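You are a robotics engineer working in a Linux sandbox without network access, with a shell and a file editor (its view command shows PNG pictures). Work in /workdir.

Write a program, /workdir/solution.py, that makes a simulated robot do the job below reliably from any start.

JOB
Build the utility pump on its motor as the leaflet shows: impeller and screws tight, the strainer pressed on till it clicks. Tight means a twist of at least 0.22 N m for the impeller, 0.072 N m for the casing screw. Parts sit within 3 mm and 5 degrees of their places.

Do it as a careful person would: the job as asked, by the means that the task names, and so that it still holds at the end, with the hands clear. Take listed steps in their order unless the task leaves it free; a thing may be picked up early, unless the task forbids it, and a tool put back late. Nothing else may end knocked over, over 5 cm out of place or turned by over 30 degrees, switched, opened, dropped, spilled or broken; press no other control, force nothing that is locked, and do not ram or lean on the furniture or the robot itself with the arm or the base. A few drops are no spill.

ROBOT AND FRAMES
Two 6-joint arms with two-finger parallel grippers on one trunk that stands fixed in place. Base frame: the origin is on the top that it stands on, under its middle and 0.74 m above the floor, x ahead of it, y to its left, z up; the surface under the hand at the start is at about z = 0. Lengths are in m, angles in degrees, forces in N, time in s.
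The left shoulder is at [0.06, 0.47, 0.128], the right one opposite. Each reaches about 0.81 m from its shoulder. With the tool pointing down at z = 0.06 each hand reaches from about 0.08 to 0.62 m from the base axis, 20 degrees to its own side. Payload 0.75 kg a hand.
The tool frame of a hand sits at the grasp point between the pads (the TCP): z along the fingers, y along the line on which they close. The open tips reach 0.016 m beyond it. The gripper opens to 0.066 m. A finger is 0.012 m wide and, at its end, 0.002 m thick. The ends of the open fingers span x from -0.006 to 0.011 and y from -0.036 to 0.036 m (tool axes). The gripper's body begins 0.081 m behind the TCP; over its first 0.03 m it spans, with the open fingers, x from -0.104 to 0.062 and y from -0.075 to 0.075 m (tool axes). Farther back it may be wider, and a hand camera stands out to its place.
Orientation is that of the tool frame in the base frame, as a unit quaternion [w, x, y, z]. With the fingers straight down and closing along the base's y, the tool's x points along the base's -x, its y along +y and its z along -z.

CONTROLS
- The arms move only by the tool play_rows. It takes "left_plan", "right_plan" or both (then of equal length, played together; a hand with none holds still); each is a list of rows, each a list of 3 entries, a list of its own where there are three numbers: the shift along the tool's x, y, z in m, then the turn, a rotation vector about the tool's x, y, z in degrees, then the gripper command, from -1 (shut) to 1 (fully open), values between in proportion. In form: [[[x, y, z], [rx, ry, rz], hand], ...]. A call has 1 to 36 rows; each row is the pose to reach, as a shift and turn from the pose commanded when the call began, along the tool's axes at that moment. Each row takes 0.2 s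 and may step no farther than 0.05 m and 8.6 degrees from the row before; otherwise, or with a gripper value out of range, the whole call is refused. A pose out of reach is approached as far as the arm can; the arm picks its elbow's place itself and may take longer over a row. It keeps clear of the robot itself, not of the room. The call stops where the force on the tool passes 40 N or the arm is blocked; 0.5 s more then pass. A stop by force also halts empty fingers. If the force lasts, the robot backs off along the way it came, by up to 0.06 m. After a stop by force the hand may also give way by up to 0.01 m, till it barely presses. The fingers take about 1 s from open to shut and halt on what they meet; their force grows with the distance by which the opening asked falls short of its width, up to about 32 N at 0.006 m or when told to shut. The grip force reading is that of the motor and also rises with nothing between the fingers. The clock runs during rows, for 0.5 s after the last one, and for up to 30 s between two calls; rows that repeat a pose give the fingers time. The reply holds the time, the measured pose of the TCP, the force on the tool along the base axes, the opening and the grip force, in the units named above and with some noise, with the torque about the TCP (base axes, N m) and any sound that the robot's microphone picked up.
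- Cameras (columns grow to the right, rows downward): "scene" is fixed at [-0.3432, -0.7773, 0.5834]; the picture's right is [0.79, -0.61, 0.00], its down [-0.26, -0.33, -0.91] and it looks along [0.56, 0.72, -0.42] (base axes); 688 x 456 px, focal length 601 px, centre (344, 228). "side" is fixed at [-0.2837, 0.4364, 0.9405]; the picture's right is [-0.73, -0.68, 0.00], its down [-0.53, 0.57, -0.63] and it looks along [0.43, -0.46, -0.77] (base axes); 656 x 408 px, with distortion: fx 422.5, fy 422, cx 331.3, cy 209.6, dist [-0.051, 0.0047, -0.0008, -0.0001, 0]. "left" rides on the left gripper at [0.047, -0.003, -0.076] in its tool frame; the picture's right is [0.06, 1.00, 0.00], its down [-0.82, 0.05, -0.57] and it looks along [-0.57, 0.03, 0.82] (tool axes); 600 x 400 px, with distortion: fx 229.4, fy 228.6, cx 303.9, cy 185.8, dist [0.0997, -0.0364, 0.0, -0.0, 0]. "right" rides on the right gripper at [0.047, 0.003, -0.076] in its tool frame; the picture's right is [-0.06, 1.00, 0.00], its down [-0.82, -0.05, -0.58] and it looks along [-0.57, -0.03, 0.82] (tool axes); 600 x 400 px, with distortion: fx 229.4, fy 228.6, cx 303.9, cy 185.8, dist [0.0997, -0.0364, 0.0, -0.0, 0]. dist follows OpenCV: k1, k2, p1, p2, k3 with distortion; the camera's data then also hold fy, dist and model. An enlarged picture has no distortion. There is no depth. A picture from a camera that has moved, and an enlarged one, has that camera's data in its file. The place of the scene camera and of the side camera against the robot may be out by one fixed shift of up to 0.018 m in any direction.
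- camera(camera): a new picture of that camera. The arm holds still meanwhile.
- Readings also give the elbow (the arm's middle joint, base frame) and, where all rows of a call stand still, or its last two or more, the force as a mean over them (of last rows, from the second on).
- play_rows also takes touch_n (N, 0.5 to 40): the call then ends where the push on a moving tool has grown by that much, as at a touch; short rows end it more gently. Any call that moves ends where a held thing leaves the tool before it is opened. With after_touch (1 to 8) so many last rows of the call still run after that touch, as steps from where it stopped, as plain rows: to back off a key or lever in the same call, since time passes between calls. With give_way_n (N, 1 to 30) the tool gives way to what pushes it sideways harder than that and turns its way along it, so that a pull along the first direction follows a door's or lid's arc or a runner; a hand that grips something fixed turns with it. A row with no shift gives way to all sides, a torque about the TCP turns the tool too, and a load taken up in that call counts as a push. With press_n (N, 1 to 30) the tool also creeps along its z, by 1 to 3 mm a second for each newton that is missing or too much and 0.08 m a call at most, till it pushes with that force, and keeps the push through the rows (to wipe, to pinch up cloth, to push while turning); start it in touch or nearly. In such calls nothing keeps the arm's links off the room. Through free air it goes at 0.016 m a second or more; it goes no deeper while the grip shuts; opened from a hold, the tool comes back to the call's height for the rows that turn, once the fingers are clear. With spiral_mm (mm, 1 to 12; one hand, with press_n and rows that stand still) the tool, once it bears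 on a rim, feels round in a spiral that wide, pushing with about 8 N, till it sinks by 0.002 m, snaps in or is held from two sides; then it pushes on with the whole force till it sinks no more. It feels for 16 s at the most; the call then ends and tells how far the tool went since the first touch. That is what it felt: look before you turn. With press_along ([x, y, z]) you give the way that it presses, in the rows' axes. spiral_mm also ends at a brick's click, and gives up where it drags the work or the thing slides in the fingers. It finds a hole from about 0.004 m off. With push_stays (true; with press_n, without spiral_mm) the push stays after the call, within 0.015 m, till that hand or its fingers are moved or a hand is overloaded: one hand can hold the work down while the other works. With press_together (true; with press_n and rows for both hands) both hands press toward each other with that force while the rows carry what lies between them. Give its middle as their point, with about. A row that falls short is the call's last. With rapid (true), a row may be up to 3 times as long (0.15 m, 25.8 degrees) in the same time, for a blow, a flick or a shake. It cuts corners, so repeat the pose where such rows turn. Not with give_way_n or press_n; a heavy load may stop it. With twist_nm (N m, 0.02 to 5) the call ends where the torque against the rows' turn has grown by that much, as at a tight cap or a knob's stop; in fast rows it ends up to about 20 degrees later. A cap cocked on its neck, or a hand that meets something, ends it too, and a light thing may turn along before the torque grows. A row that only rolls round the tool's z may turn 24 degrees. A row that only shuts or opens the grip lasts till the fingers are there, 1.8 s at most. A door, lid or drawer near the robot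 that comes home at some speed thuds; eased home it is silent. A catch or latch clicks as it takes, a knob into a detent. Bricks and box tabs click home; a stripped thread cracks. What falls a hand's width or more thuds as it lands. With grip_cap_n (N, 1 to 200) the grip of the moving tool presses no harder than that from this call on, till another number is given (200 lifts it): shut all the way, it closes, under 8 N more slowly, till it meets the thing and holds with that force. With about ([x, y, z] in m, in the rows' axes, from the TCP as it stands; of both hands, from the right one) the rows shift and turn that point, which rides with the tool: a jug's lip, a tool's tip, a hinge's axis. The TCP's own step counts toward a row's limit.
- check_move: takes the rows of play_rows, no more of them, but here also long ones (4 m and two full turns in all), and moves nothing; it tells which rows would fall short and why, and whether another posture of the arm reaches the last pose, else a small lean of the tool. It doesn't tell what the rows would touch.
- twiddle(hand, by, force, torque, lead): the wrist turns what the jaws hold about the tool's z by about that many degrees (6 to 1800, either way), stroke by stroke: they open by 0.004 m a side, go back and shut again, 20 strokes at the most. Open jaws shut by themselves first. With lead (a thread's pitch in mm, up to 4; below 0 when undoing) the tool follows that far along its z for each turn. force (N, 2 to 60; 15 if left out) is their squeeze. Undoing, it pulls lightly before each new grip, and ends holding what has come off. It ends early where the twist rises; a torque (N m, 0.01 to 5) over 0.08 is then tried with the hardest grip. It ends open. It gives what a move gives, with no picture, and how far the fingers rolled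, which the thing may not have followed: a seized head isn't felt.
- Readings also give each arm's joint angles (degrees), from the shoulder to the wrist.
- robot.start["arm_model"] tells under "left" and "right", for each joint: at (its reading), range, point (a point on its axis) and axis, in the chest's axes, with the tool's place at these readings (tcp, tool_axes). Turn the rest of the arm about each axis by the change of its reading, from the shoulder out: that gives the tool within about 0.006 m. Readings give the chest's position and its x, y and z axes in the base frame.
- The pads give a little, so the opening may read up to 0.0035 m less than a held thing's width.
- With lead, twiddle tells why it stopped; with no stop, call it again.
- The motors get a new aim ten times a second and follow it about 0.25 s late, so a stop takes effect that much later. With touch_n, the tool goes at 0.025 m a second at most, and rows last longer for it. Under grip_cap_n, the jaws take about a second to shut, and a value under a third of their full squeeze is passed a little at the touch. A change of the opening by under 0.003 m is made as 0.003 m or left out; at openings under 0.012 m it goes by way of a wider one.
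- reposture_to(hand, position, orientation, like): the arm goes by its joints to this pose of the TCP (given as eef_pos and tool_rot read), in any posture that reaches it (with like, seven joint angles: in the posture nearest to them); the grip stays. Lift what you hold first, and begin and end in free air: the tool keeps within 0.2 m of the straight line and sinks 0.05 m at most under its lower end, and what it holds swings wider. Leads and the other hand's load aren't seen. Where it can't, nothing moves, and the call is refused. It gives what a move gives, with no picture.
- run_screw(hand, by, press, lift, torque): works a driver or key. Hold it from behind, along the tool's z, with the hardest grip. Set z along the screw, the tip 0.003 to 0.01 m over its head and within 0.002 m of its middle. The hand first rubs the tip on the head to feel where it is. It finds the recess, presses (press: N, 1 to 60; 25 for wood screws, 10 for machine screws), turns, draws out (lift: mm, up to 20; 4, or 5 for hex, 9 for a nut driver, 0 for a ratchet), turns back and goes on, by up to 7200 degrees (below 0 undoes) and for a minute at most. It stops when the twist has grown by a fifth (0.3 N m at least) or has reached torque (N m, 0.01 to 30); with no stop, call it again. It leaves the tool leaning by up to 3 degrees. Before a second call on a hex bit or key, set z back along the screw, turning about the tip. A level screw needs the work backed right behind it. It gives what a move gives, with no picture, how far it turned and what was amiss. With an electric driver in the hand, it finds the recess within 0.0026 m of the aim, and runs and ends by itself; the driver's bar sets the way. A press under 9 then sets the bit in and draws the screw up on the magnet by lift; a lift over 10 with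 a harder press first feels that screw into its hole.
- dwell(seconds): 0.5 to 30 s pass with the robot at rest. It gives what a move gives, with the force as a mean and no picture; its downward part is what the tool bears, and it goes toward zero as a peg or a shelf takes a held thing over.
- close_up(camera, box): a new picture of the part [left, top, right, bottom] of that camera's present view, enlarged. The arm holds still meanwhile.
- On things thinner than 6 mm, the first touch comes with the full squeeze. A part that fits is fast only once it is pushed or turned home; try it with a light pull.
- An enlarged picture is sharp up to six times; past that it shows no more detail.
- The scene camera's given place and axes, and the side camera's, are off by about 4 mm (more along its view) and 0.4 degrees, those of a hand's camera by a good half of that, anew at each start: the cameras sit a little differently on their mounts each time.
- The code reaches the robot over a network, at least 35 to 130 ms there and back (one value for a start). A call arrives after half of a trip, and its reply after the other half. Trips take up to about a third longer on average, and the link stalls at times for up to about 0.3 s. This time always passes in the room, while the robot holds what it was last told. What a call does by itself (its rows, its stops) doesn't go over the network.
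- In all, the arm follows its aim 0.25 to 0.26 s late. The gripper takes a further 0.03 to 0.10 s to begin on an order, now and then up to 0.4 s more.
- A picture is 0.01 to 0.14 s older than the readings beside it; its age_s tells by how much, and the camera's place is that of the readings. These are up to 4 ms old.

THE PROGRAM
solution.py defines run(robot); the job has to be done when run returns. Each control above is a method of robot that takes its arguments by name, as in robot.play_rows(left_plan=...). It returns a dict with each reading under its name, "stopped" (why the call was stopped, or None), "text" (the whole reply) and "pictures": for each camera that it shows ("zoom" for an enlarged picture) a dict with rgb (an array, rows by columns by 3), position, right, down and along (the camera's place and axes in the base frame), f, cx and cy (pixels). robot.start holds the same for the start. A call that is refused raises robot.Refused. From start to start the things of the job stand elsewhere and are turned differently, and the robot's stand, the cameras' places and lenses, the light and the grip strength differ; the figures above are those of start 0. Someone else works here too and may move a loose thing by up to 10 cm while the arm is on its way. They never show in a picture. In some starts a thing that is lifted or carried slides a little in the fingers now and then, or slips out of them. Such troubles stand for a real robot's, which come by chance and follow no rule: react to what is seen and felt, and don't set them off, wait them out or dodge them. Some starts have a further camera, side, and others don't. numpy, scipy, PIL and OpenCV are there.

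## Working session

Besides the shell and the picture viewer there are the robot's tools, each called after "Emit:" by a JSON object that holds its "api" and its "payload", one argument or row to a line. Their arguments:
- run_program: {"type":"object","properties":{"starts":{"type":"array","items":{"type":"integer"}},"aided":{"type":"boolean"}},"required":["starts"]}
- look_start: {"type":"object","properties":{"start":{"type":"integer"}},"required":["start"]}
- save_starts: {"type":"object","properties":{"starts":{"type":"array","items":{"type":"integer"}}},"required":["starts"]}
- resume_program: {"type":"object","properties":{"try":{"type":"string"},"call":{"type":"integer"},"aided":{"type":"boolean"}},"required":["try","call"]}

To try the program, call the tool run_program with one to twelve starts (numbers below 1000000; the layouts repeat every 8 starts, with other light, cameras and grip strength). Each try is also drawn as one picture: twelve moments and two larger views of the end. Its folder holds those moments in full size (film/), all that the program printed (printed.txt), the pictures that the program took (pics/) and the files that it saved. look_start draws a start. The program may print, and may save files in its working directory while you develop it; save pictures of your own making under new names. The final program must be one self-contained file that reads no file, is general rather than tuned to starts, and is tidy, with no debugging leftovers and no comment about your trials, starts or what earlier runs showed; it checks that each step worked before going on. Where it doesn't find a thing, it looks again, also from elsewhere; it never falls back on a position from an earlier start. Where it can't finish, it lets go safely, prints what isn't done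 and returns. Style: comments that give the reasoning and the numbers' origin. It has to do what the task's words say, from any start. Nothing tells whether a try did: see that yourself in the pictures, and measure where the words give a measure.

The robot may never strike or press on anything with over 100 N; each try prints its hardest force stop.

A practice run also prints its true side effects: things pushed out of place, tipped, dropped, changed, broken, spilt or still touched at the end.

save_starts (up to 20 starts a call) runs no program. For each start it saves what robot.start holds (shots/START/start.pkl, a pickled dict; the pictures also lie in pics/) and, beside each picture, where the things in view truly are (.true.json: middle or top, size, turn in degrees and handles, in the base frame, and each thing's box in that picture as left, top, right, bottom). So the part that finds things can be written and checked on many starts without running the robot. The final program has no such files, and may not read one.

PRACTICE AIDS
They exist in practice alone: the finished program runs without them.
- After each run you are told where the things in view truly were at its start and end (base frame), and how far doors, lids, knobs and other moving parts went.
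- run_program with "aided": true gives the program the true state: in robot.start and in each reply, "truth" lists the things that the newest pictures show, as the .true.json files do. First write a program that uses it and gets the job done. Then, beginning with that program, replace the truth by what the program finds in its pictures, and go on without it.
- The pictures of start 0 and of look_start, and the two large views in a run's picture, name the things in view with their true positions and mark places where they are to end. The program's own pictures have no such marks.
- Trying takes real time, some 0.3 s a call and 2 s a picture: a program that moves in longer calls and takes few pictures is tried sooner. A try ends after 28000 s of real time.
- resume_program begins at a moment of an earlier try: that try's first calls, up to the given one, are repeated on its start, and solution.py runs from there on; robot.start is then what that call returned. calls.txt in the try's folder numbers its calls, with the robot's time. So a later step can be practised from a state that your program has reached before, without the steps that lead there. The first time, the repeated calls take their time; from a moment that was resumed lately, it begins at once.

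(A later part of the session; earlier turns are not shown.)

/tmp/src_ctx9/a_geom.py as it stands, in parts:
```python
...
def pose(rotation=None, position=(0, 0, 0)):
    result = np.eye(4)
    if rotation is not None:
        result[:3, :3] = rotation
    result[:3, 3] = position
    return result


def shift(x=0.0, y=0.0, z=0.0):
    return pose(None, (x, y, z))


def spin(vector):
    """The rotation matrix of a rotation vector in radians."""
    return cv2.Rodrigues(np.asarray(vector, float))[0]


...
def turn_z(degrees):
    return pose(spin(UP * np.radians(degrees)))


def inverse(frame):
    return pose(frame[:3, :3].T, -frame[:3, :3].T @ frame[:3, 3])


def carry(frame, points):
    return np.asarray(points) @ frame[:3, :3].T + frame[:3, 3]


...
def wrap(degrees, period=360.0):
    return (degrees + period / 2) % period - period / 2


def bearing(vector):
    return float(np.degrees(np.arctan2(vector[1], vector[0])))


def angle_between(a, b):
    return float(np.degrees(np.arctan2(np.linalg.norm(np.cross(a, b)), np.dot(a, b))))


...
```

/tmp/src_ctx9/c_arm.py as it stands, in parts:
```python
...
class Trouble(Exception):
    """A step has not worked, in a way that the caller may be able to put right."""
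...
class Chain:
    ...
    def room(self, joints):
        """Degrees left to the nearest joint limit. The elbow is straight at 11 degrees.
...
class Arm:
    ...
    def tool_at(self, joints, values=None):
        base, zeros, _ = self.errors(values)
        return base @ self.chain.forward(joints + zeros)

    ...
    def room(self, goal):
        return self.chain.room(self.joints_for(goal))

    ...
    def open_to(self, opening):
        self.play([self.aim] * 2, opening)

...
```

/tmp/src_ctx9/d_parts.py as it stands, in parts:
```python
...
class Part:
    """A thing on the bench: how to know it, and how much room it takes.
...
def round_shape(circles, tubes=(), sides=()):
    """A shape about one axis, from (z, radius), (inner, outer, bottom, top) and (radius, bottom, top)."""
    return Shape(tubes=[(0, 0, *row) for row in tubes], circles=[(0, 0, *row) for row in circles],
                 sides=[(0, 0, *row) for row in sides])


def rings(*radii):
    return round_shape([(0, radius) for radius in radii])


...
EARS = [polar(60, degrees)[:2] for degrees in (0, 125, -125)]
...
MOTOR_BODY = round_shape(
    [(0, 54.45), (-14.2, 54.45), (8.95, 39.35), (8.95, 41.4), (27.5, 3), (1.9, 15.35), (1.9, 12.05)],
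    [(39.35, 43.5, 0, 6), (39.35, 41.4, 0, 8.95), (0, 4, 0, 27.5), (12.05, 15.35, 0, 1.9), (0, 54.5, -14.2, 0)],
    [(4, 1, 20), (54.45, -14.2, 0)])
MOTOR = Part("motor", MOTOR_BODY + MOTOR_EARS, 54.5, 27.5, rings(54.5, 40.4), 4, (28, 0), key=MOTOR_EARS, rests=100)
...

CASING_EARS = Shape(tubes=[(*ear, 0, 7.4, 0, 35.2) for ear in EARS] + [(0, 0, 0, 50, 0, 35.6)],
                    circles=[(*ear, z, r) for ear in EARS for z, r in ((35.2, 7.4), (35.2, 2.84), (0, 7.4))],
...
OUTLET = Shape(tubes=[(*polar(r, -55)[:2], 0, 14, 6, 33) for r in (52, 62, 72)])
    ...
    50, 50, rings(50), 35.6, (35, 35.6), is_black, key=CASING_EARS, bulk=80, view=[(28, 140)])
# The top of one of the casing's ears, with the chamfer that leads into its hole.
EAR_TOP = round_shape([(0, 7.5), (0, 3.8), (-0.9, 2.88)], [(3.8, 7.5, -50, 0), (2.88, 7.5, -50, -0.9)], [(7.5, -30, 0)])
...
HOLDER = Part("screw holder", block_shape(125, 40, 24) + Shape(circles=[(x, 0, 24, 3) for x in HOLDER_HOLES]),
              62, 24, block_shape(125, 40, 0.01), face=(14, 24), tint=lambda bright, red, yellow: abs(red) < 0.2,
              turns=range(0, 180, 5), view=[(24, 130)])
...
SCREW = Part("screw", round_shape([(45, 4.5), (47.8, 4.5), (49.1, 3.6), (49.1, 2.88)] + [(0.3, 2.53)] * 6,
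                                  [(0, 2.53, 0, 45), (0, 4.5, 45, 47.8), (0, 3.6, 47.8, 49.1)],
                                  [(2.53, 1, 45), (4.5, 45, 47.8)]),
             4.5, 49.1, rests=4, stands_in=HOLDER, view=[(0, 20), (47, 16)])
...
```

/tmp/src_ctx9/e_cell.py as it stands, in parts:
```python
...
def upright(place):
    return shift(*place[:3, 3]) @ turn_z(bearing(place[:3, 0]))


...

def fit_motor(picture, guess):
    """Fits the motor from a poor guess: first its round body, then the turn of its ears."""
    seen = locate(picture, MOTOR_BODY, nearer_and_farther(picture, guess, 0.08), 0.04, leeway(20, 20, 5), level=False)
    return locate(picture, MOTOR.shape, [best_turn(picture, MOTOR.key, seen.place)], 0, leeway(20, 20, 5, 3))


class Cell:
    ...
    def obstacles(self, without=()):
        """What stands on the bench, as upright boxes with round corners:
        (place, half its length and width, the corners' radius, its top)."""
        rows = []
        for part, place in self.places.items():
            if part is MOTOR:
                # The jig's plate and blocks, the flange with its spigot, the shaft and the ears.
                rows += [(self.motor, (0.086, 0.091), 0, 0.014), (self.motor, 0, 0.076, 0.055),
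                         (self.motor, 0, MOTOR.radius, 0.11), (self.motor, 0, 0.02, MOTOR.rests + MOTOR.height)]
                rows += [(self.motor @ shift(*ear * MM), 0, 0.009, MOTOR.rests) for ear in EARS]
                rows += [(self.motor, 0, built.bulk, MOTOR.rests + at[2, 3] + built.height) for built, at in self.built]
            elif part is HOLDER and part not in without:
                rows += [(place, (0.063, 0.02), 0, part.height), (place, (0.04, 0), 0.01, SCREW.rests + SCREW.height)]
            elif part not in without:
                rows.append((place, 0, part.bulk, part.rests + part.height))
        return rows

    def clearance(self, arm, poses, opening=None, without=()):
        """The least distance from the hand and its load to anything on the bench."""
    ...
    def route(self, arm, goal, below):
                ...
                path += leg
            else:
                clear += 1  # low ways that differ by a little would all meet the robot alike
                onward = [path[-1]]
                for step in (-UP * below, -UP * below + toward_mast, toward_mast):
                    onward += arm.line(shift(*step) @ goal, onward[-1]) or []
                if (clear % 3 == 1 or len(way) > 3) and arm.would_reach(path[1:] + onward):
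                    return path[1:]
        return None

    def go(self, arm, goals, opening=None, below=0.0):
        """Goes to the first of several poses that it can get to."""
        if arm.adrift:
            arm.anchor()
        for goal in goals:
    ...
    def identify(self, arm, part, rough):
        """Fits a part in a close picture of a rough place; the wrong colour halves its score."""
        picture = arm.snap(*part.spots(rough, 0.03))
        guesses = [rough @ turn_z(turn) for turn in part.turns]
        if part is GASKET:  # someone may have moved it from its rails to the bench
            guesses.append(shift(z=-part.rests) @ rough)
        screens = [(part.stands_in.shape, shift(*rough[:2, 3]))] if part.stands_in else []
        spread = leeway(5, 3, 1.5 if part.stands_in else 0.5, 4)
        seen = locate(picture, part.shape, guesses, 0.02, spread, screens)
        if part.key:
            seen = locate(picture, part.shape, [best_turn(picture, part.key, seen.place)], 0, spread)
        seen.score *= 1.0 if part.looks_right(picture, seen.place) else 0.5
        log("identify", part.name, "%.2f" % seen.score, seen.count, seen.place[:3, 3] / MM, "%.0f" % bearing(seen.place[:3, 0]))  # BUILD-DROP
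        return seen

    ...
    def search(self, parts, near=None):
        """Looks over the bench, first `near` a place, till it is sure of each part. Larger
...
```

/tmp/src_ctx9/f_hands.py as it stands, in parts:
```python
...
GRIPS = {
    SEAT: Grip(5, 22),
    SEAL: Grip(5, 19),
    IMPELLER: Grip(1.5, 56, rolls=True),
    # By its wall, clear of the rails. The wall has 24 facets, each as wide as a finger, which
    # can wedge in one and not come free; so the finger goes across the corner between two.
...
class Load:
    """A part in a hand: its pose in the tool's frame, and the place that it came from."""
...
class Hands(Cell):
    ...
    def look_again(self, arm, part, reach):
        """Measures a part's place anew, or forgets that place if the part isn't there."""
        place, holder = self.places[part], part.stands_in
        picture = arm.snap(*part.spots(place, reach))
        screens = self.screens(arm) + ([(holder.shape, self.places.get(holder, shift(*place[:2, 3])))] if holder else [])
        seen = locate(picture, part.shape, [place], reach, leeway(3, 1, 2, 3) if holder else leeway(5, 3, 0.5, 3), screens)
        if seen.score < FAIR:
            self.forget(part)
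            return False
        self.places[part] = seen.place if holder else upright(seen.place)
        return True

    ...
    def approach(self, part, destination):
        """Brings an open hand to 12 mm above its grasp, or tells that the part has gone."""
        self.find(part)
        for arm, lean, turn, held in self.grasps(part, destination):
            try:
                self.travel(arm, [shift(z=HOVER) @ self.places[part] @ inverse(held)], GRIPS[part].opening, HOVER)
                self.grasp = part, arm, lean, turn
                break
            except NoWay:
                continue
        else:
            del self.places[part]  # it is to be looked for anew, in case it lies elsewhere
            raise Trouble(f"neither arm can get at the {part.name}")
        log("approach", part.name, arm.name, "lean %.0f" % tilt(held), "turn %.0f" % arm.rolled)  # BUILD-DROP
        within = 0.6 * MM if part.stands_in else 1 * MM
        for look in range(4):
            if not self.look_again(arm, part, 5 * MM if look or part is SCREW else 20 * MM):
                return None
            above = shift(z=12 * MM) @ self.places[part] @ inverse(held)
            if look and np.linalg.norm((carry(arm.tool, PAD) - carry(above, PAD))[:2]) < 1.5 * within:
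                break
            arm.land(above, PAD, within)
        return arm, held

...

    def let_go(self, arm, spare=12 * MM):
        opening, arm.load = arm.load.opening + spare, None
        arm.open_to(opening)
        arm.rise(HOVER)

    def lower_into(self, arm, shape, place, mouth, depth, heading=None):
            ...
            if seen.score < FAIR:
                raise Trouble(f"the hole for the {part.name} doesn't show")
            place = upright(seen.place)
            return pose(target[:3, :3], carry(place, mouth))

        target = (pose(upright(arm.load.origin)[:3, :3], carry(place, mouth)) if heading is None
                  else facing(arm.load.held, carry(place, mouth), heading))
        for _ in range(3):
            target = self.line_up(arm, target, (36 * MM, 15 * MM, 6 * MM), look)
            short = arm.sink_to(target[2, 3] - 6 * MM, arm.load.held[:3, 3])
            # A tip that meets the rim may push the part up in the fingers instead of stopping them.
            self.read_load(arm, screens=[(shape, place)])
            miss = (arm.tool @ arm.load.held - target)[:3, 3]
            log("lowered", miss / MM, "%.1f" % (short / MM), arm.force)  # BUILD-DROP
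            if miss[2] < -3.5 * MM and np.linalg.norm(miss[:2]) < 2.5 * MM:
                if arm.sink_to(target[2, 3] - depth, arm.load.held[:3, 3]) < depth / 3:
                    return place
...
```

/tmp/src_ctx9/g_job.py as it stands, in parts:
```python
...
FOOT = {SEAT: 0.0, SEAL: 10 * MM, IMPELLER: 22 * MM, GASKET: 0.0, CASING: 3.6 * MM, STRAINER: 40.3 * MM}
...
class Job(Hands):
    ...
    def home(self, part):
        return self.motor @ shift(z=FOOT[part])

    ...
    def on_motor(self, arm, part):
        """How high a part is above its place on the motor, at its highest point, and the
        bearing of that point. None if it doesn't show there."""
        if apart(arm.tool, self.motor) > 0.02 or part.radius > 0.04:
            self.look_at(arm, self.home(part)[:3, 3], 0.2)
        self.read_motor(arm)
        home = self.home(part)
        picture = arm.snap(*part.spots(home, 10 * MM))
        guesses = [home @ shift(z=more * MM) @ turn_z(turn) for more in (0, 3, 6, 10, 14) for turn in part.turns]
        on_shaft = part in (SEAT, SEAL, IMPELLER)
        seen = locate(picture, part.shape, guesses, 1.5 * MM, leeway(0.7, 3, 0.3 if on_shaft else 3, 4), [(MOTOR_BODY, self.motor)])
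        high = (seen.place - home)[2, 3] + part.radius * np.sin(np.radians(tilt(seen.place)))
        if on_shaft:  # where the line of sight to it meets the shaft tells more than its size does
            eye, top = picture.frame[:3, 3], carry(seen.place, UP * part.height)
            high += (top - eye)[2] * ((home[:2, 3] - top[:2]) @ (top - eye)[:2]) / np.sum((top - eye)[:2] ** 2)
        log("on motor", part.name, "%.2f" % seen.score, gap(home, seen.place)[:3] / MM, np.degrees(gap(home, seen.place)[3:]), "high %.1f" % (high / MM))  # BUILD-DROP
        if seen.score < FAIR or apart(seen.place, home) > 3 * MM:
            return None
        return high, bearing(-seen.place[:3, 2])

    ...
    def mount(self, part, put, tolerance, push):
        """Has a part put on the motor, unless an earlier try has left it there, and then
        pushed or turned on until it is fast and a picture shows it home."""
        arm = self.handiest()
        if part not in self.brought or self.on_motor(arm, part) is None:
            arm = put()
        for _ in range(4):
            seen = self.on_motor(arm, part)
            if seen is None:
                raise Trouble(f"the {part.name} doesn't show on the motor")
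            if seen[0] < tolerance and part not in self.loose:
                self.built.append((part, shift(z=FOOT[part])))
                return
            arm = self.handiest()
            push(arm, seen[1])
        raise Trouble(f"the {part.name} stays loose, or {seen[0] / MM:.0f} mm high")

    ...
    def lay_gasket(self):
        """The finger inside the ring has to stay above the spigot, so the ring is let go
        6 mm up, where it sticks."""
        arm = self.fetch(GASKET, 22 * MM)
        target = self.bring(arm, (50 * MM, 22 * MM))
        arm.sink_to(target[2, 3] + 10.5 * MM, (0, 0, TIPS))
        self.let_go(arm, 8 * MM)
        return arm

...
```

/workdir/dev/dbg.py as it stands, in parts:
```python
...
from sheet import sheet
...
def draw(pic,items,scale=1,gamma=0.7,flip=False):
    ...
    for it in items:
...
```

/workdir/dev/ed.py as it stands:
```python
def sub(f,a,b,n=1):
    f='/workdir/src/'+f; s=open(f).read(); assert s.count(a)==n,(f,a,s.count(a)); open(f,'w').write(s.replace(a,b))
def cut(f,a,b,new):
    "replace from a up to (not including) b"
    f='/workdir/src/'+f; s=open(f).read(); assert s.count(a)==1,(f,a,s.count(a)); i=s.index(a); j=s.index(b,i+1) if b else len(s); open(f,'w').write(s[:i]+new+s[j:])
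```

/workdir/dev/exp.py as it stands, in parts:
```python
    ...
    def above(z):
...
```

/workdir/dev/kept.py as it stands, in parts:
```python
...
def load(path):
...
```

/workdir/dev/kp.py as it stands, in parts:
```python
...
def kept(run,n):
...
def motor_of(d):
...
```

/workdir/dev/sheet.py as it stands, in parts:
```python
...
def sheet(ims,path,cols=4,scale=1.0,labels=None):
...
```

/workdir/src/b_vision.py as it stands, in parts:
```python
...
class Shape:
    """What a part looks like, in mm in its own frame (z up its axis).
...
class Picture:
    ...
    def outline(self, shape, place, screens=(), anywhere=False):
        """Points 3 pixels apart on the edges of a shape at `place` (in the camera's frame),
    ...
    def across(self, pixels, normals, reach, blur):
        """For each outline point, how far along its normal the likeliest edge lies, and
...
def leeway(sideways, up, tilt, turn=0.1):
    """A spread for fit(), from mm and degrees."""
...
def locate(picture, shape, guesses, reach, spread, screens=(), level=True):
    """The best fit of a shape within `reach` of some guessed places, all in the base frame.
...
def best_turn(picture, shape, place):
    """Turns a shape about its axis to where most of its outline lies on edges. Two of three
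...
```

View /workdir/v/a.png

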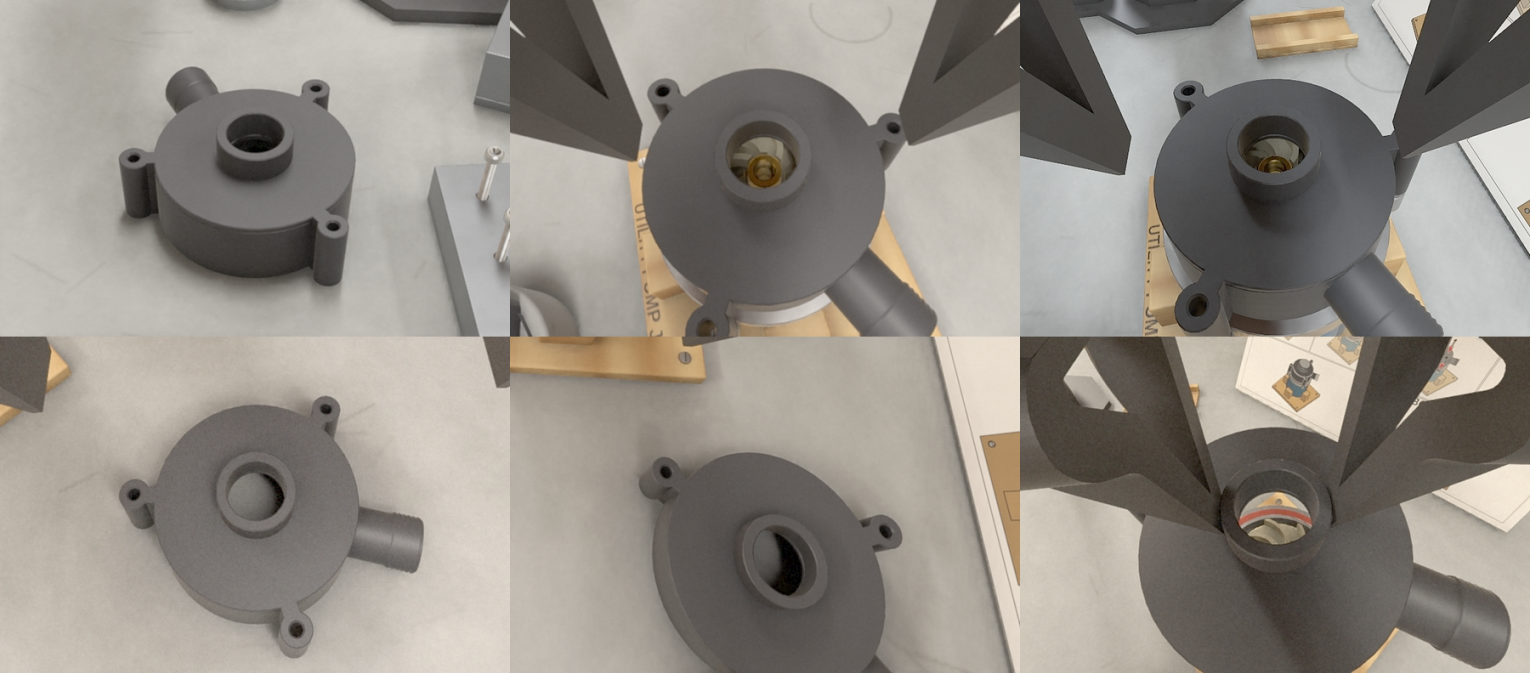

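```bash
cd /workdir; cat > /tmp/v2.py <<'E'
import sys; sys.path[:0]=['/workdir/dev']
from kp import *
from dbg import draw
from sheet import sheet
import re
from scipy.optimize import minimize
V=[]
for s in (41,42,43,44,46,47):
    r='054_start%d'%s
    for l in open('/workdir/runs/%s/log.txt'%r):
        n=int(re.match(r'\[(\d+)',l).group(1)) if l[0]=='[' else 0
        if 'identify casing' in l:
            v=[float(x) for x in re.findall(r'-?\d+\.?\d*',l.split('casing')[1])]
            if v[0]<.5: continue
            p=kept(r,n); g=shift(*np.array(v[2:5])*MM)@turn_z(v[5])
        elif 'on motor casing' in l:
            p=kept(r,n); g=motor_of(p.d)@shift(z=3.6*MM)
        else: continue
        f=locate(p,CASING.shape,[g],3*MM,leeway(3,3,1,3)); V.append((p,f.place))
print(len(V))
def outlet(x):
    b,o,h,R,end,R2=x
    at=turn_z(b)@shift(0,o*MM,h*MM)@pose(spin([0,np.pi/2,0]))
    return Shape(limbs=[(at,round_shape([(end,R2)],[(0,R-.3,40,end)],[(R,52,end)]))])
body=Shape(tubes=CASING.shape.tubes[[0,1,2,3,7]]/MM)
def cost(x,reach):
    sh=outlet(x); c=0;k=0
    for p,pl in V:
        at=inverse(p.frame)@pl
        pts,px,n=p.outline(sh,at,[(body,at)])
        if len(pts)<8: continue
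        off,cl=p.across(px,n,reach,1.0); c+=np.sum(cl*np.exp(-(off/reach*2)**2)); k+=len(pts)
    return -c/k
x=np.array([-55,0,19,13,80,13.])
for reach in (12,6,3,1.5):
    r=minimize(cost,x,args=(reach,),method='Nelder-Mead',options=dict(maxfev=220,initial_simplex=x+np.r_[np.zeros((1,6)),np.eye(6)*reach/4])); x=r.x; print(x,r.fun)
sheet([draw(p,[(outlet(x),inverse(p.frame)@pl,[(body,inverse(p.frame)@pl)])],flip=True) for p,pl in V[:6]],'/workdir/v/a.png',3,.85)
E
time python3 /tmp/v2.py
```

```text
13
[-55.71  -0.74  16.63  13.13  80.78  10.16] -0.24783311416349718
[-56.15  -0.63  15.96  13.33  81.5   10.52] -0.20113020645807508
[-55.9   -0.73  16.16  13.32  81.46  10.55] -0.13078632172145396
[-56.45  -0.6   16.39  13.39  81.57  10.65] -0.07686741283570611
real	0m11.112s
user	0m10.983s
sys	0m0.253s
```

View /workdir/v/a.png

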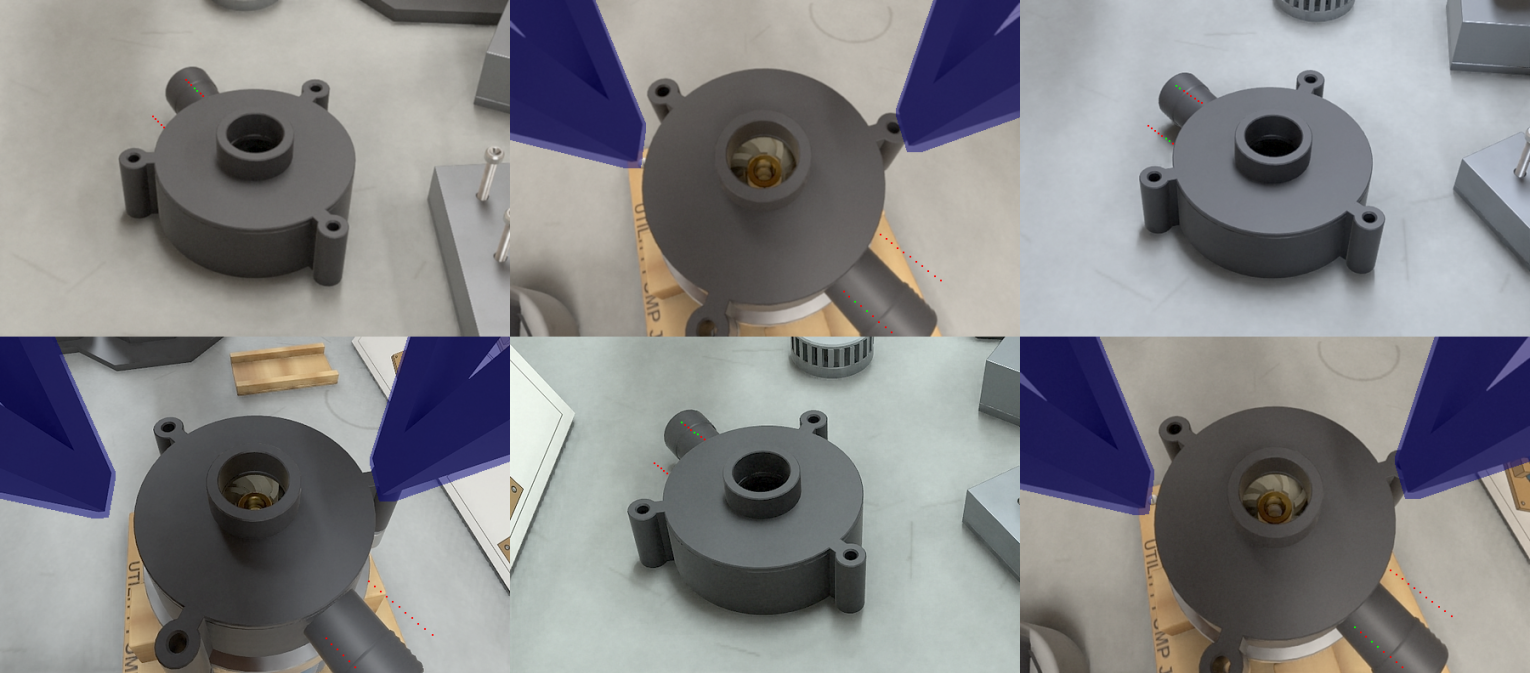

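```bash
cd /workdir; sed -i 's/^x=np.array(\[-55,0,19,13,80,13.\])/x=min((np.array([b,0,h,12.3,e,12.3]) for b in np.arange(-72,-60,1.5) for h in (15,18,21) for e in (76,80,84)),key=lambda x:cost(x,8))/; s/round_shape(\[(end,R2)\],\[(0,R-.3,40,end)\]/round_shape([(end,R2)],[(0,min(R,R2)-.1,40,end)]/; s/for reach in (12,6,3,1.5)/for reach in (8,5,3,2)/' /tmp/v2.py; time python3 /tmp/v2.py
```

```text
13
[-64.85  -0.13  18.7   12.75  81.93  12.09] -0.851855581649361
[-64.96   0.04  18.87  12.67  81.93  12.14] -0.7926339650980482
[-64.94   0.09  18.79  12.61  81.96  12.13] -0.663920362719331
[-64.95   0.28  18.79  12.69  82.01  11.96] -0.5451691313988244
real	0m13.098s
user	0m13.059s
sys	0m0.215s
```

View /workdir/v/a.png

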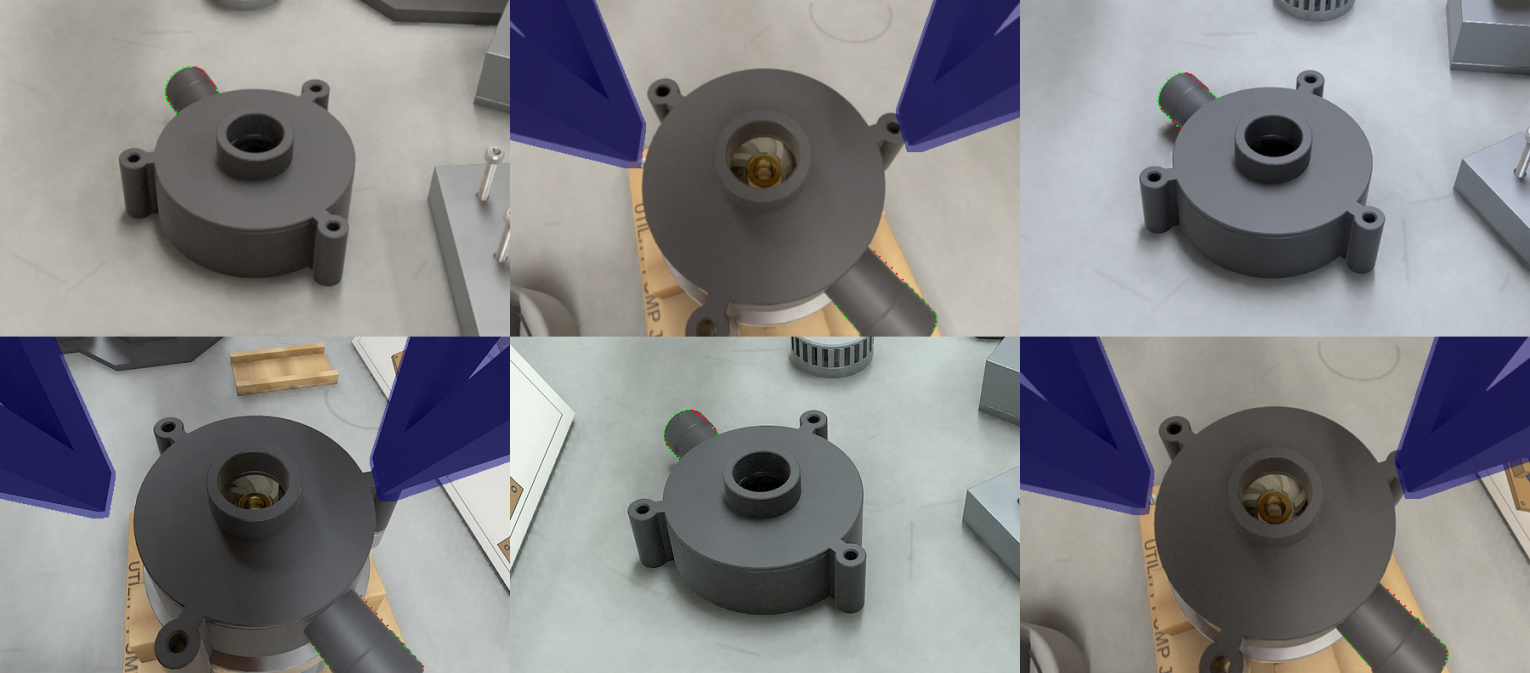

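```bash
cd /workdir; cat > /tmp/e2.py <<'E'
import sys; sys.path[:0]=['/workdir/dev']
from ed import *
cut('d_parts.py','CASING_EARS = Shape(','# The top of one of the casing','''OUTLET = round_shape([(82, 12.1)], [(0, 12, 40, 82)], [(12.2, 51, 65), (12.8, 67, 80)])
CASING_KEY = Shape(tubes=[(*ear, 0, 7.4, 0, 35.2) for ear in EARS] + [(0, 0, 0, 50, 0, 35.6)],
                   circles=[(*ear, z, r) for ear in EARS for z, r in ((35.2, 7.4), (35.2, 2.84), (0, 7.4))],
                   sides=[(*ear, 7.4, 0, 35.2) for ear in EARS],
                   limbs=[(turn_z(-65) @ pose(spin([0, np.pi / 2, 0]), UP * 18.8 * MM), OUTLET)])
CASING = Part("casing", CASING_KEY + round_shape(
    [(35.3, 50), (0, 50), (49.5, 13.9), (49.5, 18.8), (35.7, 18.8)], [(13.9, 18.8, 35.6, 49.5)],
    [(50, 0, 35.6), (18.8, 35.6, 49.5)]),
    50, 50, rings(50), 35.6, (35, 35.6), is_black, key=CASING_KEY, bulk=83, view=[(28, 150)])
''')
E
python3 /tmp/e2.py; cat > /tmp/v3.py <<'E'
import sys; sys.path[:0]=['/workdir/dev']
from kp import *
from dbg import draw
from sheet import sheet
import time
ims=[]
def t(r,n,g):
    p=kept(r,n); f=locate(p,CASING.shape,[g],5*MM,leeway(3,3,.5,3))
    k0=locate(p,CASING.key,[f.place],0,leeway(.2,.2,.1,2)); t0=time.time()
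    b=best_turn(p,CASING.key,f.place); dt=time.time()-t0; k=locate(p,CASING.key,[b],0,leeway(.2,.2,.1,2)); f2=locate(p,CASING.shape,[b],0,leeway(3,3,.5,3))
    print(r,n,'fit %.2f b%.1f key %.2f %d | turned key %.2f %d b%.1f all %.2f b%.1f  %.1fs'%(f.score,bearing(f.place[:3,0]),k0.score,k0.count,k.score,k.count,bearing(k.place[:3,0]),f2.score,bearing(f2.place[:3,0]),dt))
    ims.append(draw(p,[(CASING.shape,inverse(p.frame)@f2.place)],flip=True))
g=shift(.22284,-.21135,0)@turn_z(5)
for n in (363,366,369): t('054_start40',n,g)
t('054_start40',399,motor_of(kept('054_start40',399).d)@shift(z=3.6*MM))
t('054_start45',75,shift(.0338,.25682,0)@turn_z(-39))
import re
L=open('/workdir/runs/054_start45/log.txt').read()
n=int(re.search(r'\[(\d+) \d+s\] approach casing',L).group(1)); t('054_start45',n+1,shift(.0338,.25682,0)@turn_z(-39))
sheet(ims,'/workdir/v/a.png',3,.85)
E
python3 /tmp/v3.py
```

```text
054_start40 363 fit 0.71 b5.0 key 0.70 328 | turned key 0.70 328 b5.0 all 0.71 b5.0  0.5s
054_start40 366 fit 0.72 b4.9 key 0.70 115 | turned key 0.71 115 b4.9 all 0.71 b4.9  0.5s
054_start40 369 fit 0.67 b5.0 key 0.63 96 | turned key 0.64 97 b4.9 all 0.67 b5.0  0.5s
054_start40 399 fit 0.49 b-0.5 key 0.08 203 | turned key 0.67 212 b7.3 all 0.64 b7.3  0.5s
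054_start45 75 fit 0.57 b-39.1 key 0.48 210 | turned key 0.64 161 b-164.1 all 0.62 b-164.1  0.5s
054_start45 328 fit 0.55 b-38.9 key 0.36 97 | turned key 0.69 73 b-164.1 all 0.61 b-164.0  0.5s
```

View /workdir/v/a.png

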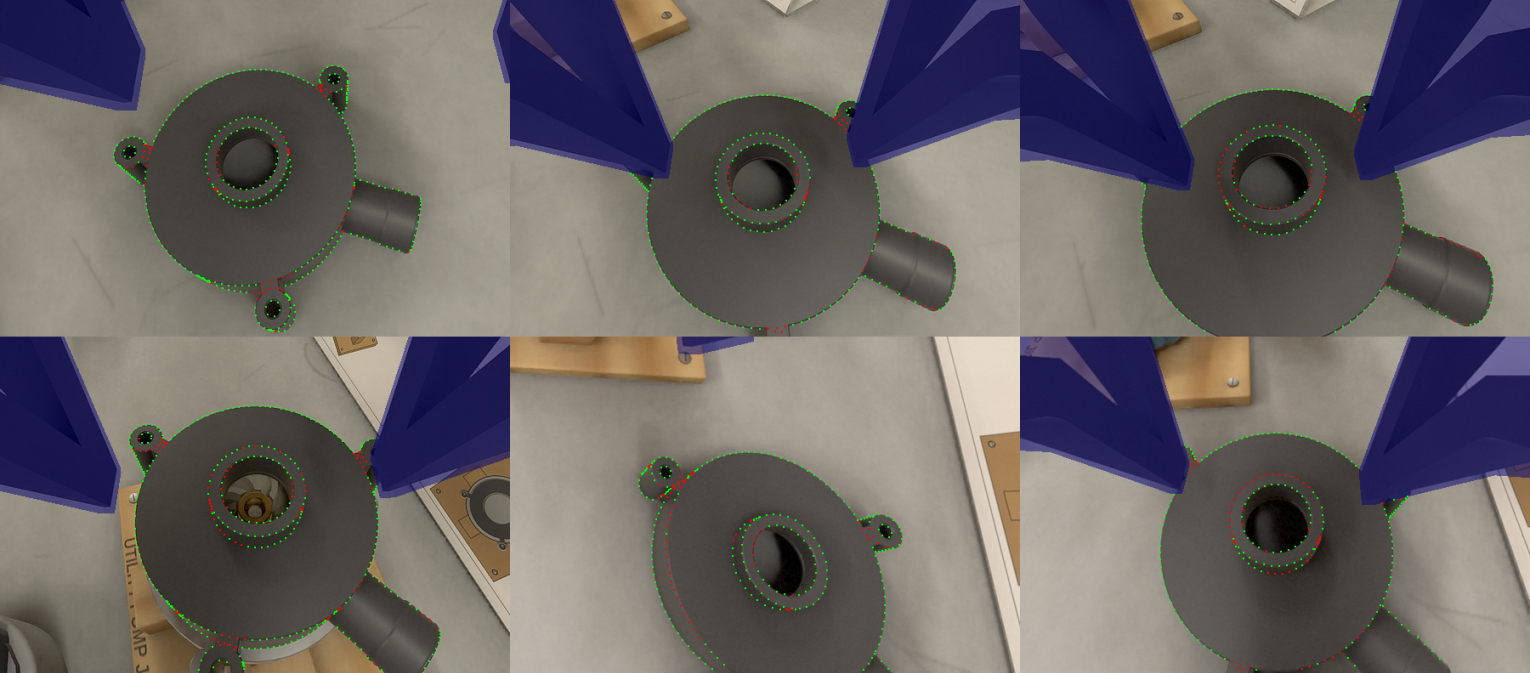

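```bash
cd /workdir; cat > /tmp/v4.py <<'E'
import sys; sys.path[:0]=['/workdir/dev']
from kp import *
import re
for s in (40,41,42,43,44,46,47):
  r='054_start%d'%s; out=[]
  for l in open('/workdir/runs/%s/log.txt'%r):
    if 'held casing' in l or 'on motor casing' in l:
        n=int(re.match(r'\[(\d+)',l).group(1)); p=kept(r,n); M=motor_of(p.d)
        if 'held' in l:
            v=[float(x) for x in re.findall(r'-?\d+\.?\d*',l.split('casing')[1])]
            tool=p.frame@inverse(p.d['mount']); g=pose(M[:3,:3],carry(tool,np.array(v[1:4])*MM))
        else: g=M@shift(z=3.6*MM)
        f=locate(p,CASING.shape,[g],5*MM,leeway(2,3,3,3)); b=best_turn(p,CASING.key,f.place); k=locate(p,CASING.key,[b],0,leeway(.2,.2,.1,2)); f2=locate(p,CASING.shape,[b],0,leeway(2,3,3,3))
        out.append('%.1f/%.1f(k%.2f %d)'%(wrap(bearing(f.place[:3,0])-bearing(M[:3,0])),wrap(bearing(f2.place[:3,0])-bearing(M[:3,0])),k.score,k.count))
  print(s,*out, re.findall(r'TRUTH volute casing \[.*?\] (\S+)',open('/workdir/runs/%s/log.txt'%r).read())[:1])
E
python3 /tmp/v4.py
```

```text
40 -0.2/-0.2(k0.59 72) -0.1/-0.1(k0.63 72) -0.2/-0.2(k0.58 72) 0.1/7.8(k0.67 212) ['-82.0']
41 0.4/0.5(k0.66 50) 0.3/0.3(k0.65 50) 0.0/0.0(k0.66 50) -0.0/-0.0(k0.67 50) -0.4/-0.4(k0.60 241) ['-90.0']
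42 -0.3/-0.3(k0.95 30) 0.3/0.3(k0.92 28) -0.0/-0.0(k0.87 28) -0.0/-0.0(k0.66 220) ['-90.0']
43 0.1/0.1(k0.65 97) 0.1/0.1(k0.66 95) 0.1/0.1(k0.66 95) -0.0/-0.0(k0.62 212) ['-90.0']
44 -0.0/-0.0(k0.60 271) -0.1/-0.1(k0.60 271) 0.1/0.1(k0.61 271) -0.0/-0.0(k0.57 221) ['-90.0']
46 0.3/0.3(k0.68 131) 0.4/0.4(k0.69 132) 0.4/0.4(k0.67 132) 0.5/0.5(k0.60 237) ['-90.0']
47 0.6/0.6(k0.64 71) -0.3/-0.3(k0.61 71) 0.0/0.0(k0.62 71) 0.3/0.3(k0.62 71) -0.6/-0.6(k0.58 223) ['-91.0']
```

```bash
cd /workdir; python3 dev/mv.py 054_start40 s5 385 398 2.6 0 52.8; awk '$1>=385 && $1<=398 {print $1,$10,$11,$12,$13,$14,$15, "T",$20,$21,$22}' runs/054_start40/moves.txt; grep -n -e '^39[0-9]' -e '^38[5-9]' runs/054_start40/calls.txt | cut -c1-120 | head -20
```

```text
385 r  6 aim [-2.1  2.  33.5] at [-0.3  0.  15.5] r22 e51 o37.6 F [ 6. 16.  3.]
387 r  4 aim [-2.   2.2 29.3] at [-0.9  0.1 10. ] r22 e52 o37.6 F [ 5. 18.  3.]
388 r  4 aim [-2.   2.4 23.8] at [-0.5  0.8  5.2] r22 e53 o37.6 F [ 5. 18.  4.]
389 r  4 aim [-2.   2.4 23.5] at [-0.6  0.7  5.1] r22 e53 o37.6 F [ 5. 17.  2.]
390 r  4 aim [-2.1  1.4 17.8] at [-0.8  0.4  4.7] r22 e54 o37.6 F [ 4. 15.  4.]
391 r  4 aim [-2.2  0.4 12.2] at [-0.9 -0.6  4.4] r22 e54 o37.6 F [ -2. -12.  -4.]
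392 r  4 aim [-2.3 -0.8  6.5] at [-0.7 -0.3  4.2] r22 e54 o37.6 F [-1. -6.  1.]
393 r  4 aim [ 0.1  2.5 20.7] at [ 0.5 -2.6  6.1] r22 e54 o37.8 F [ -3. -11.  -5.]
394 r  2 aim [ 0.1  2.5 20.7] at [ 0.2 -1.9  6.2] r22 e54 o50.0 F [-1. -5. -3.]
395 r  5 aim [-0.2 -1.2 58.9] at [ 0.1 -4.8 49. ] r22 e45 o50.0 F [ -4. -16.  -6.]
397 r  5 aim [ -9.5 -19.2  86.3] at [ -7.8 -19.4  68.3] r-3 e48 o65.9 F [ 2. 13.  3.]
385 76.988 33.738 51.268 1.841 93.430 22.047 T -0.07 0.05 0.15
387 77.014 33.713 52.365 1.926 92.432 22.044 T -0.07 0.09 0.15
388 77.075 33.662 53.351 1.748 91.345 22.166 T -0.04 0.05 0.11
389 77.083 33.627 53.430 1.748 91.300 22.173 T -0.09 0.02 0.15
390 77.111 33.339 54.004 1.734 90.852 22.189 T -0.09 -0.07 0.14
391 77.083 33.456 53.873 1.761 91.189 22.168 T 0.33 -0.07 0.05
392 77.082 33.152 54.421 1.735 90.623 22.154 T 0.36 0.08 0.1
393 76.953 33.215 53.956 1.613 91.524 22.195 T 0.07 -0.09 -0.16
394 76.964 33.099 54.141 1.674 91.206 22.202 T -0.11 0.06 -0.12
395 76.969 33.555 45.112 1.524 99.631 22.171 T 0.13 0.02 0.13
397 77.702 29.661 47.998 1.327 100.514 -2.590 T 0.11 -0.11 -0.15
385:385 485.1 s play_rows
386:386 485.1 s close_up
387:387 486.6 s play_rows
388:388 488.0 s play_rows
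389:389 489.4 s play_rows
390:390 490.7 s play_rows
391:391 492.1 s play_rows
392:392 493.5 s play_rows
393:393 494.9 s play_rows
394:394 496.0 s play_rows
395:395 497.6 s play_rows
396:396 497.7 s check_move
397:397 499.2 s play_rows
398:398 499.3 s close_up
399:399 499.8 s close_up
```

```bash
cd /workdir; cat > /tmp/e3.py <<'E'
import sys; sys.path[:0]=['/workdir/dev']
from ed import *
sub('e_cell.py','rows.append((place, 0, part.bulk, part.rests + part.height))','rows.append((place, 0, part.bulk, place[2, 3] + part.height))')
sub('e_cell.py','''def fit_motor(picture, guess):''','''def fit_turn(picture, part, seen, spread):
    """Fits a nearly round part anew, at the turn that suits its key best."""
    return locate(picture, part.shape, [best_turn(picture, part.key, seen.place)], 0, spread)


def fit_motor(picture, guess):''')
sub('e_cell.py','''    return locate(picture, MOTOR.shape, [best_turn(picture, MOTOR.key, seen.place)], 0, leeway(20, 20, 5, 3))''','''    return fit_turn(picture, MOTOR, seen, leeway(20, 20, 5, 3))''')
sub('e_cell.py','''            seen = locate(picture, part.shape, [best_turn(picture, part.key, seen.place)], 0, spread)
        seen.score *=''','''            seen = fit_turn(picture, part, seen, spread)
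        seen.score *=''')
sub('f_hands.py','''        seen = locate(picture, part.shape, [place], reach, leeway(3, 1, 2, 3) if holder else leeway(5, 3, 0.5, 3), screens)
''','''        spread = leeway(3, 1, 2, 3) if holder else leeway(5, 3, 0.5, 3)
        seen = locate(picture, part.shape, [place], reach, spread, screens)
        if part is CASING:  # its round body would fit at any turn
            seen = fit_turn(picture, part, seen, spread)
''')
sub('f_hands.py','''            above = shift(z=12 * MM) @ self.places[part] @ inverse(held)
''','''            above = shift(z=12 * MM) @ self.places[part] @ inverse(held)
            if angle_between(above[:3, 0], arm.tool[:3, 0]) > 20:  # turned so far, it needs another grasp
                return None
''')
sub('f_hands.py','''    def let_go(self, arm, spare=12 * MM):
        opening, arm.load = arm.load.opening + spare, None
        arm.open_to(opening)
''','''    def let_go(self, arm, opening=None):
        part, arm.load = arm.load.part, None
        arm.open_to(opening or GRIPS[part].opening)
''')
sub('g_job.py','self.let_go(arm, 8 * MM)','self.let_go(arm, 13 * MM)  # any wider, and the inner finger would meet the impeller')
sub('g_job.py','''        bearing of that point. None if it doesn't show there."""''','''        bearing of that point. None if it doesn't show there, or has to be put on anew."""''')
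sub('g_job.py','''        seen = locate(picture, part.shape, guesses, 1.5 * MM, leeway(0.7, 3, 0.3 if on_shaft else 3, 4), [(MOTOR_BODY, self.motor)])
''','''        spread = leeway(0.7, 3, 0.3 if on_shaft else 3, 4)
        seen = locate(picture, part.shape, guesses, 1.5 * MM, spread, [(MOTOR_BODY, self.motor)])
        if part is CASING:
            seen = fit_turn(picture, part, seen, spread)
''')
sub('g_job.py','''            return None
        return high, bearing(-seen.place[:3, 2])''','''            return None
        # Nothing guides the casing's turn, and a degree puts its ears 1 mm beside the motor's.
        if part is CASING and angle_between(seen.place[:3, 0] * (1, 1, 0), home[:3, 0]) > 1.2:
            self.places[part] = upright(seen.place)
            return None
        return high, bearing(-seen.place[:3, 2])''')
sub('g_job.py','''raise Trouble(f"the {part.name} doesn't show on the motor")''','''raise Trouble(f"the {part.name} doesn't show on the motor as it should")''')
sub('g_job.py','''                self.built.append((part, shift(z=FOOT[part])))
''','''                self.places.pop(part, None)
                self.built.append((part, shift(z=FOOT[part])))
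''')
E
python3 /tmp/e3.py; awk '/=== STEP 6/,0' runs/054_start46/log.txt | grep -v -e '  land' -e check_move -e calibration| cut -c1-140 | head -34
```

```text
[351 435s] === STEP 6 put the first screw in cpu 44
[354 438s]     locate 0.53 443 [ 4.49 -0.75  0.92] [-0.04 -0.53  0.08]
[355 438s]     locate 0.62 209 [-0.7  -0.69  1.71] [-0.19  0.17 -0.  ]
[357 441s] approach screw right lean 8 turn -2
[358 441s]     locate 0.61 328 [-0.07  0.26  0.83] [ 0.36 -0.43 -0.  ]
[362 447s]     locate 0.70 313 [-0.09  0.19 -0.28] [-0.07  0.2  -0.  ]
[365 451s] shut 7.8 [0.08 0.52 0.45] [0.69 0.72 5.15]
[367 454s]     locate 0.65 570 [ 0.57 -0.94  0.15] [-0.91 -1.   -0.  ]
[367 454s]     locate 0.65 570 [ 0.57 -0.94  0.15] [-0.91 -1.   -0.  ]
[367 454s] held screw 0.65 [ 9.88 -1.09 56.63] [-7.7   1.41] open 7.8
[370 458s]     locate 0.32 451 [ 0.52 -0.39 -0.5 ] [-0.61 -0.23  0.  ]
[370 458s]     locate 0.32 451 [ 0.52 -0.39 -0.5 ] [-0.61 -0.23  0.  ]
[370 458s] TROUBLE put the first screw in the screw doesn't show in the fingers as it should
[375 465s]     locate 0.70 275 [-0.02  0.54 -1.41] [-0.1   0.22  0.23]
[375 465s] TROUBLE put the first screw in the right arm finds no clear way
[380 469s]     locate 0.69 274 [-0.16 -0.49  0.  ] [-0.3   0.32 -0.01]
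[380 469s] TROUBLE put the first screw in the right arm finds no clear way
[385 474s]     locate 0.70 277 [ 0.24  0.28 -0.13] [-0.13  0.3   0.09]
[385 474s] TROUBLE put the first screw in the right arm finds no clear way
[390 479s]     locate 0.69 272 [-0.07 -0.05  0.12] [-0.3   0.32 -0.09]
[390 479s] TROUBLE put the first screw in the right arm finds no clear way
[395 483s]     locate 0.65 191 [-0.08 -0.47 -0.16] [-0.01  0.31  0.01]
[395 483s] TROUBLE put down what is held the right arm finds no clear way
[400 488s]     locate 0.66 194 [ 0.24  0.41 -0.02] [-0.07  0.21  0.06]
[400 488s] TROUBLE put down what is held the right arm finds no clear way
[405 493s]     locate 0.69 271 [-0.35 -0.29  0.23] [-0.28  0.26 -0.12]
[405 493s] TROUBLE put down what is held the right arm finds no clear way
[410 497s]     locate 0.71 276 [ 0.33  0.13 -0.1 ] [-0.36  0.3   0.01]
[410 497s] TROUBLE put down what is held the right arm finds no clear way
[415 502s]     locate 0.66 192 [-0.08 -0.1  -0.48] [-0.01  0.21  0.04]
[415 502s] TROUBLE put down what is held the right arm finds no clear way
[426 518s] === END False cpu 50
```

```bash
cd /workdir; cat > /tmp/v5.py <<'E'
import sys; sys.path[:0]=['/workdir/dev']
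from kp import *
import sess
c,n,_=pickle.load(open('/workdir/runs/054_start46/ck_s5.pkl','rb'))
arm=c.arms[1]
J={int(l.split()[0]):np.radians([float(x) for x in l.split()[9:15]]) for l in open('/workdir/runs/054_start46/moves.txt')}
T=arm.tool_at(J[365]); H=c.places[HOLDER]; print('holder',H[:3,3]/MM,bearing(H[:3,0]), 'pad',carry(T,PAD)/MM)
foot=carry(T,np.array([9.88,-1.09,56.63])*MM); place=pose(upright(H)[:3,:3],foot); print(carry(inverse(H),foot)/MM)
arm.load=Load(SCREW,inverse(T)@place,place,.0078); arm.opening=.0078; arm.joints=J[374]
for h in (70,60,50,40,36,32):
    g=shift(z=h*MM)@pose(place[:3,:3],np.r_[foot[:2],.024])@inverse(arm.load.held)
    print(h,arm.room(g),c.clearance(arm,[g])/MM, carry(g,arm.load.held[:3,3])/MM)
print([ (p.name,(v[:3,3]/MM).round()) for p,v in c.places.items()])
E
python3 /tmp/v5.py
```

```text
holder [  72.21 -171.38   -3.48] 66.90961202974262 pad [  58.43 -205.25   48.88]
[-36.12  -1.33   6.89]
70 51.61741275892388 40.89999999999999 [  59.32 -205.06   94.  ]
60 50.110876138230005 30.89999999999998 [  59.32 -205.06   84.  ]
50 48.65497755208502 20.899999999999974 [  59.32 -205.06   74.  ]
40 47.250793122715486 10.899999999999993 [  59.32 -205.06   64.  ]
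36 46.703840809950805 6.899999999999996 [  59.32 -205.06   60.  ]
32 46.16568132721402 2.899999999999993 [  59.32 -205.06   56.  ]
[('motor', array([172.,  26., 100.])), ('screw holder', array([  72., -171.,   -3.])), ('strainer', array([ 201., -347.,   -1.])), ('screwdriver', array([  37., -315.,    9.]))]
```

```bash
cd /workdir; cat > /tmp/e4.py <<'E'
import sys; sys.path[:0]=['/workdir/dev']
from ed import *
sub('e_cell.py','''                rows += [(place, (0.063, 0.02), 0, part.height), (place, (0.04, 0), 0.01, SCREW.rests + SCREW.height)]''',
'''                rows += [(place, (0.063, 0.02), 0, place[2, 3] + part.height),
                         (place, (0.04, 0), 0.01, place[2, 3] + SCREW.rests + SCREW.height)]''')
sub('f_hands.py','(36 * MM, 15 * MM, 6 * MM), look)','(40 * MM, 15 * MM, 6 * MM), look)')
E
python3 /tmp/e4.py; awk '/=== STEP 7/,/TROUBLE/' runs/054_start44/log.txt | grep -v -e '  land' -e check_move -e calibration -e locate| cut -c1-140 | head -50 | tail -42;  python3 dev/ss.py 054_start46 367 370 2 1
```

```text
[453 580s] === STEP 7 put the second screw in cpu 61
[460 586s] approach screw right lean 16 turn 3
[468 595s] shut 7.7 [1.17 0.94 0.31] [-0.22 -0.31  3.67]
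[470 598s] held screw 0.45 [13.39 -1.02 57.91] [-14.49   1.27] open 7.7
[473 602s] held screw 0.50 [ 5.53 -0.98 64.57] [-7.9   0.88] open 7.8
[473 602s] line up [-1.17  5.88 38.56]
[478 609s] held screw 0.56 [12.54 -0.25 58.83] [-12.73   0.38] open 7.8
[478 609s] line up [-1.83 -6.98 18.47]
[480 612s] held screw 0.56 [12.48 -0.25 58.99] [-12.79   0.34] open 7.8
[480 612s] line up [-0.17 -0.21  5.69]
[482 613s] held screw 0.55 [12.39 -0.24 58.68] [-12.41   0.37] open 7.8
[482 613s] lowered [-0.61 -1.31  0.45] 6.1 [ 4.2 19.7  7.1]
[486 616s] held screw 0.39 [ 8.28 -0.25 63.95] [-10.36   0.09] open 7.8
[486 616s] line up [ 0.49  4.03 33.04]
[489 620s] held screw 0.37 [16.1  -0.49 62.56] [-20.04   0.31] open 7.8
[489 620s] line up [-1.56 -7.08 14.13]
[493 626s] held screw 0.49 [ 6.61 -0.48 69.91] [-14.26  -0.52] open 7.8
[493 626s] line up [ 2.03 10.81  3.85]
[498 634s] held screw 0.43 [ 6.44 -0.58 73.52] [-14.49  -0.47] open 7.8
[498 634s] line up [-0.23  0.78  1.86]
[501 639s] held screw 0.47 [ 6.25 -0.61 74.06] [-14.65  -0.46] open 7.8
[501 639s] line up [0.35 0.76 4.54]
[510 652s] held screw 0.43 [ 6.1  -0.68 73.81] [-14.25  -0.33] open 7.8
[510 652s] lowered [-0.14  0.17 -7.12] -1.4 [ 4.2 19.2  5.8]
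[515 657s] held screw 0.47 [ 6.6  -0.5  74.06] [-15.15  -0.6 ] open 7.8
[515 657s] line up [-2.29 -2.28 35.4 ]
[517 659s] held screw 0.45 [ 6.8  -0.46 73.76] [-15.17  -0.63] open 7.8
[517 659s] line up [-0.05  1.19 14.23]
[521 665s] held screw 0.43 [ 6.98 -0.3  73.34] [-15.17  -0.86] open 7.8
[521 665s] line up [ 0.39 -0.32  7.37]
[525 668s] held screw 0.45 [ 6.17 -0.68 73.82] [-14.4   -0.35] open 7.8
[525 668s] lowered [ 0.42  0.13 -6.39] -0.1 [ 3.2 18.4  5.6]
[527 671s] TROUBLE put the second screw in the screw doesn't go into its hole
4
```

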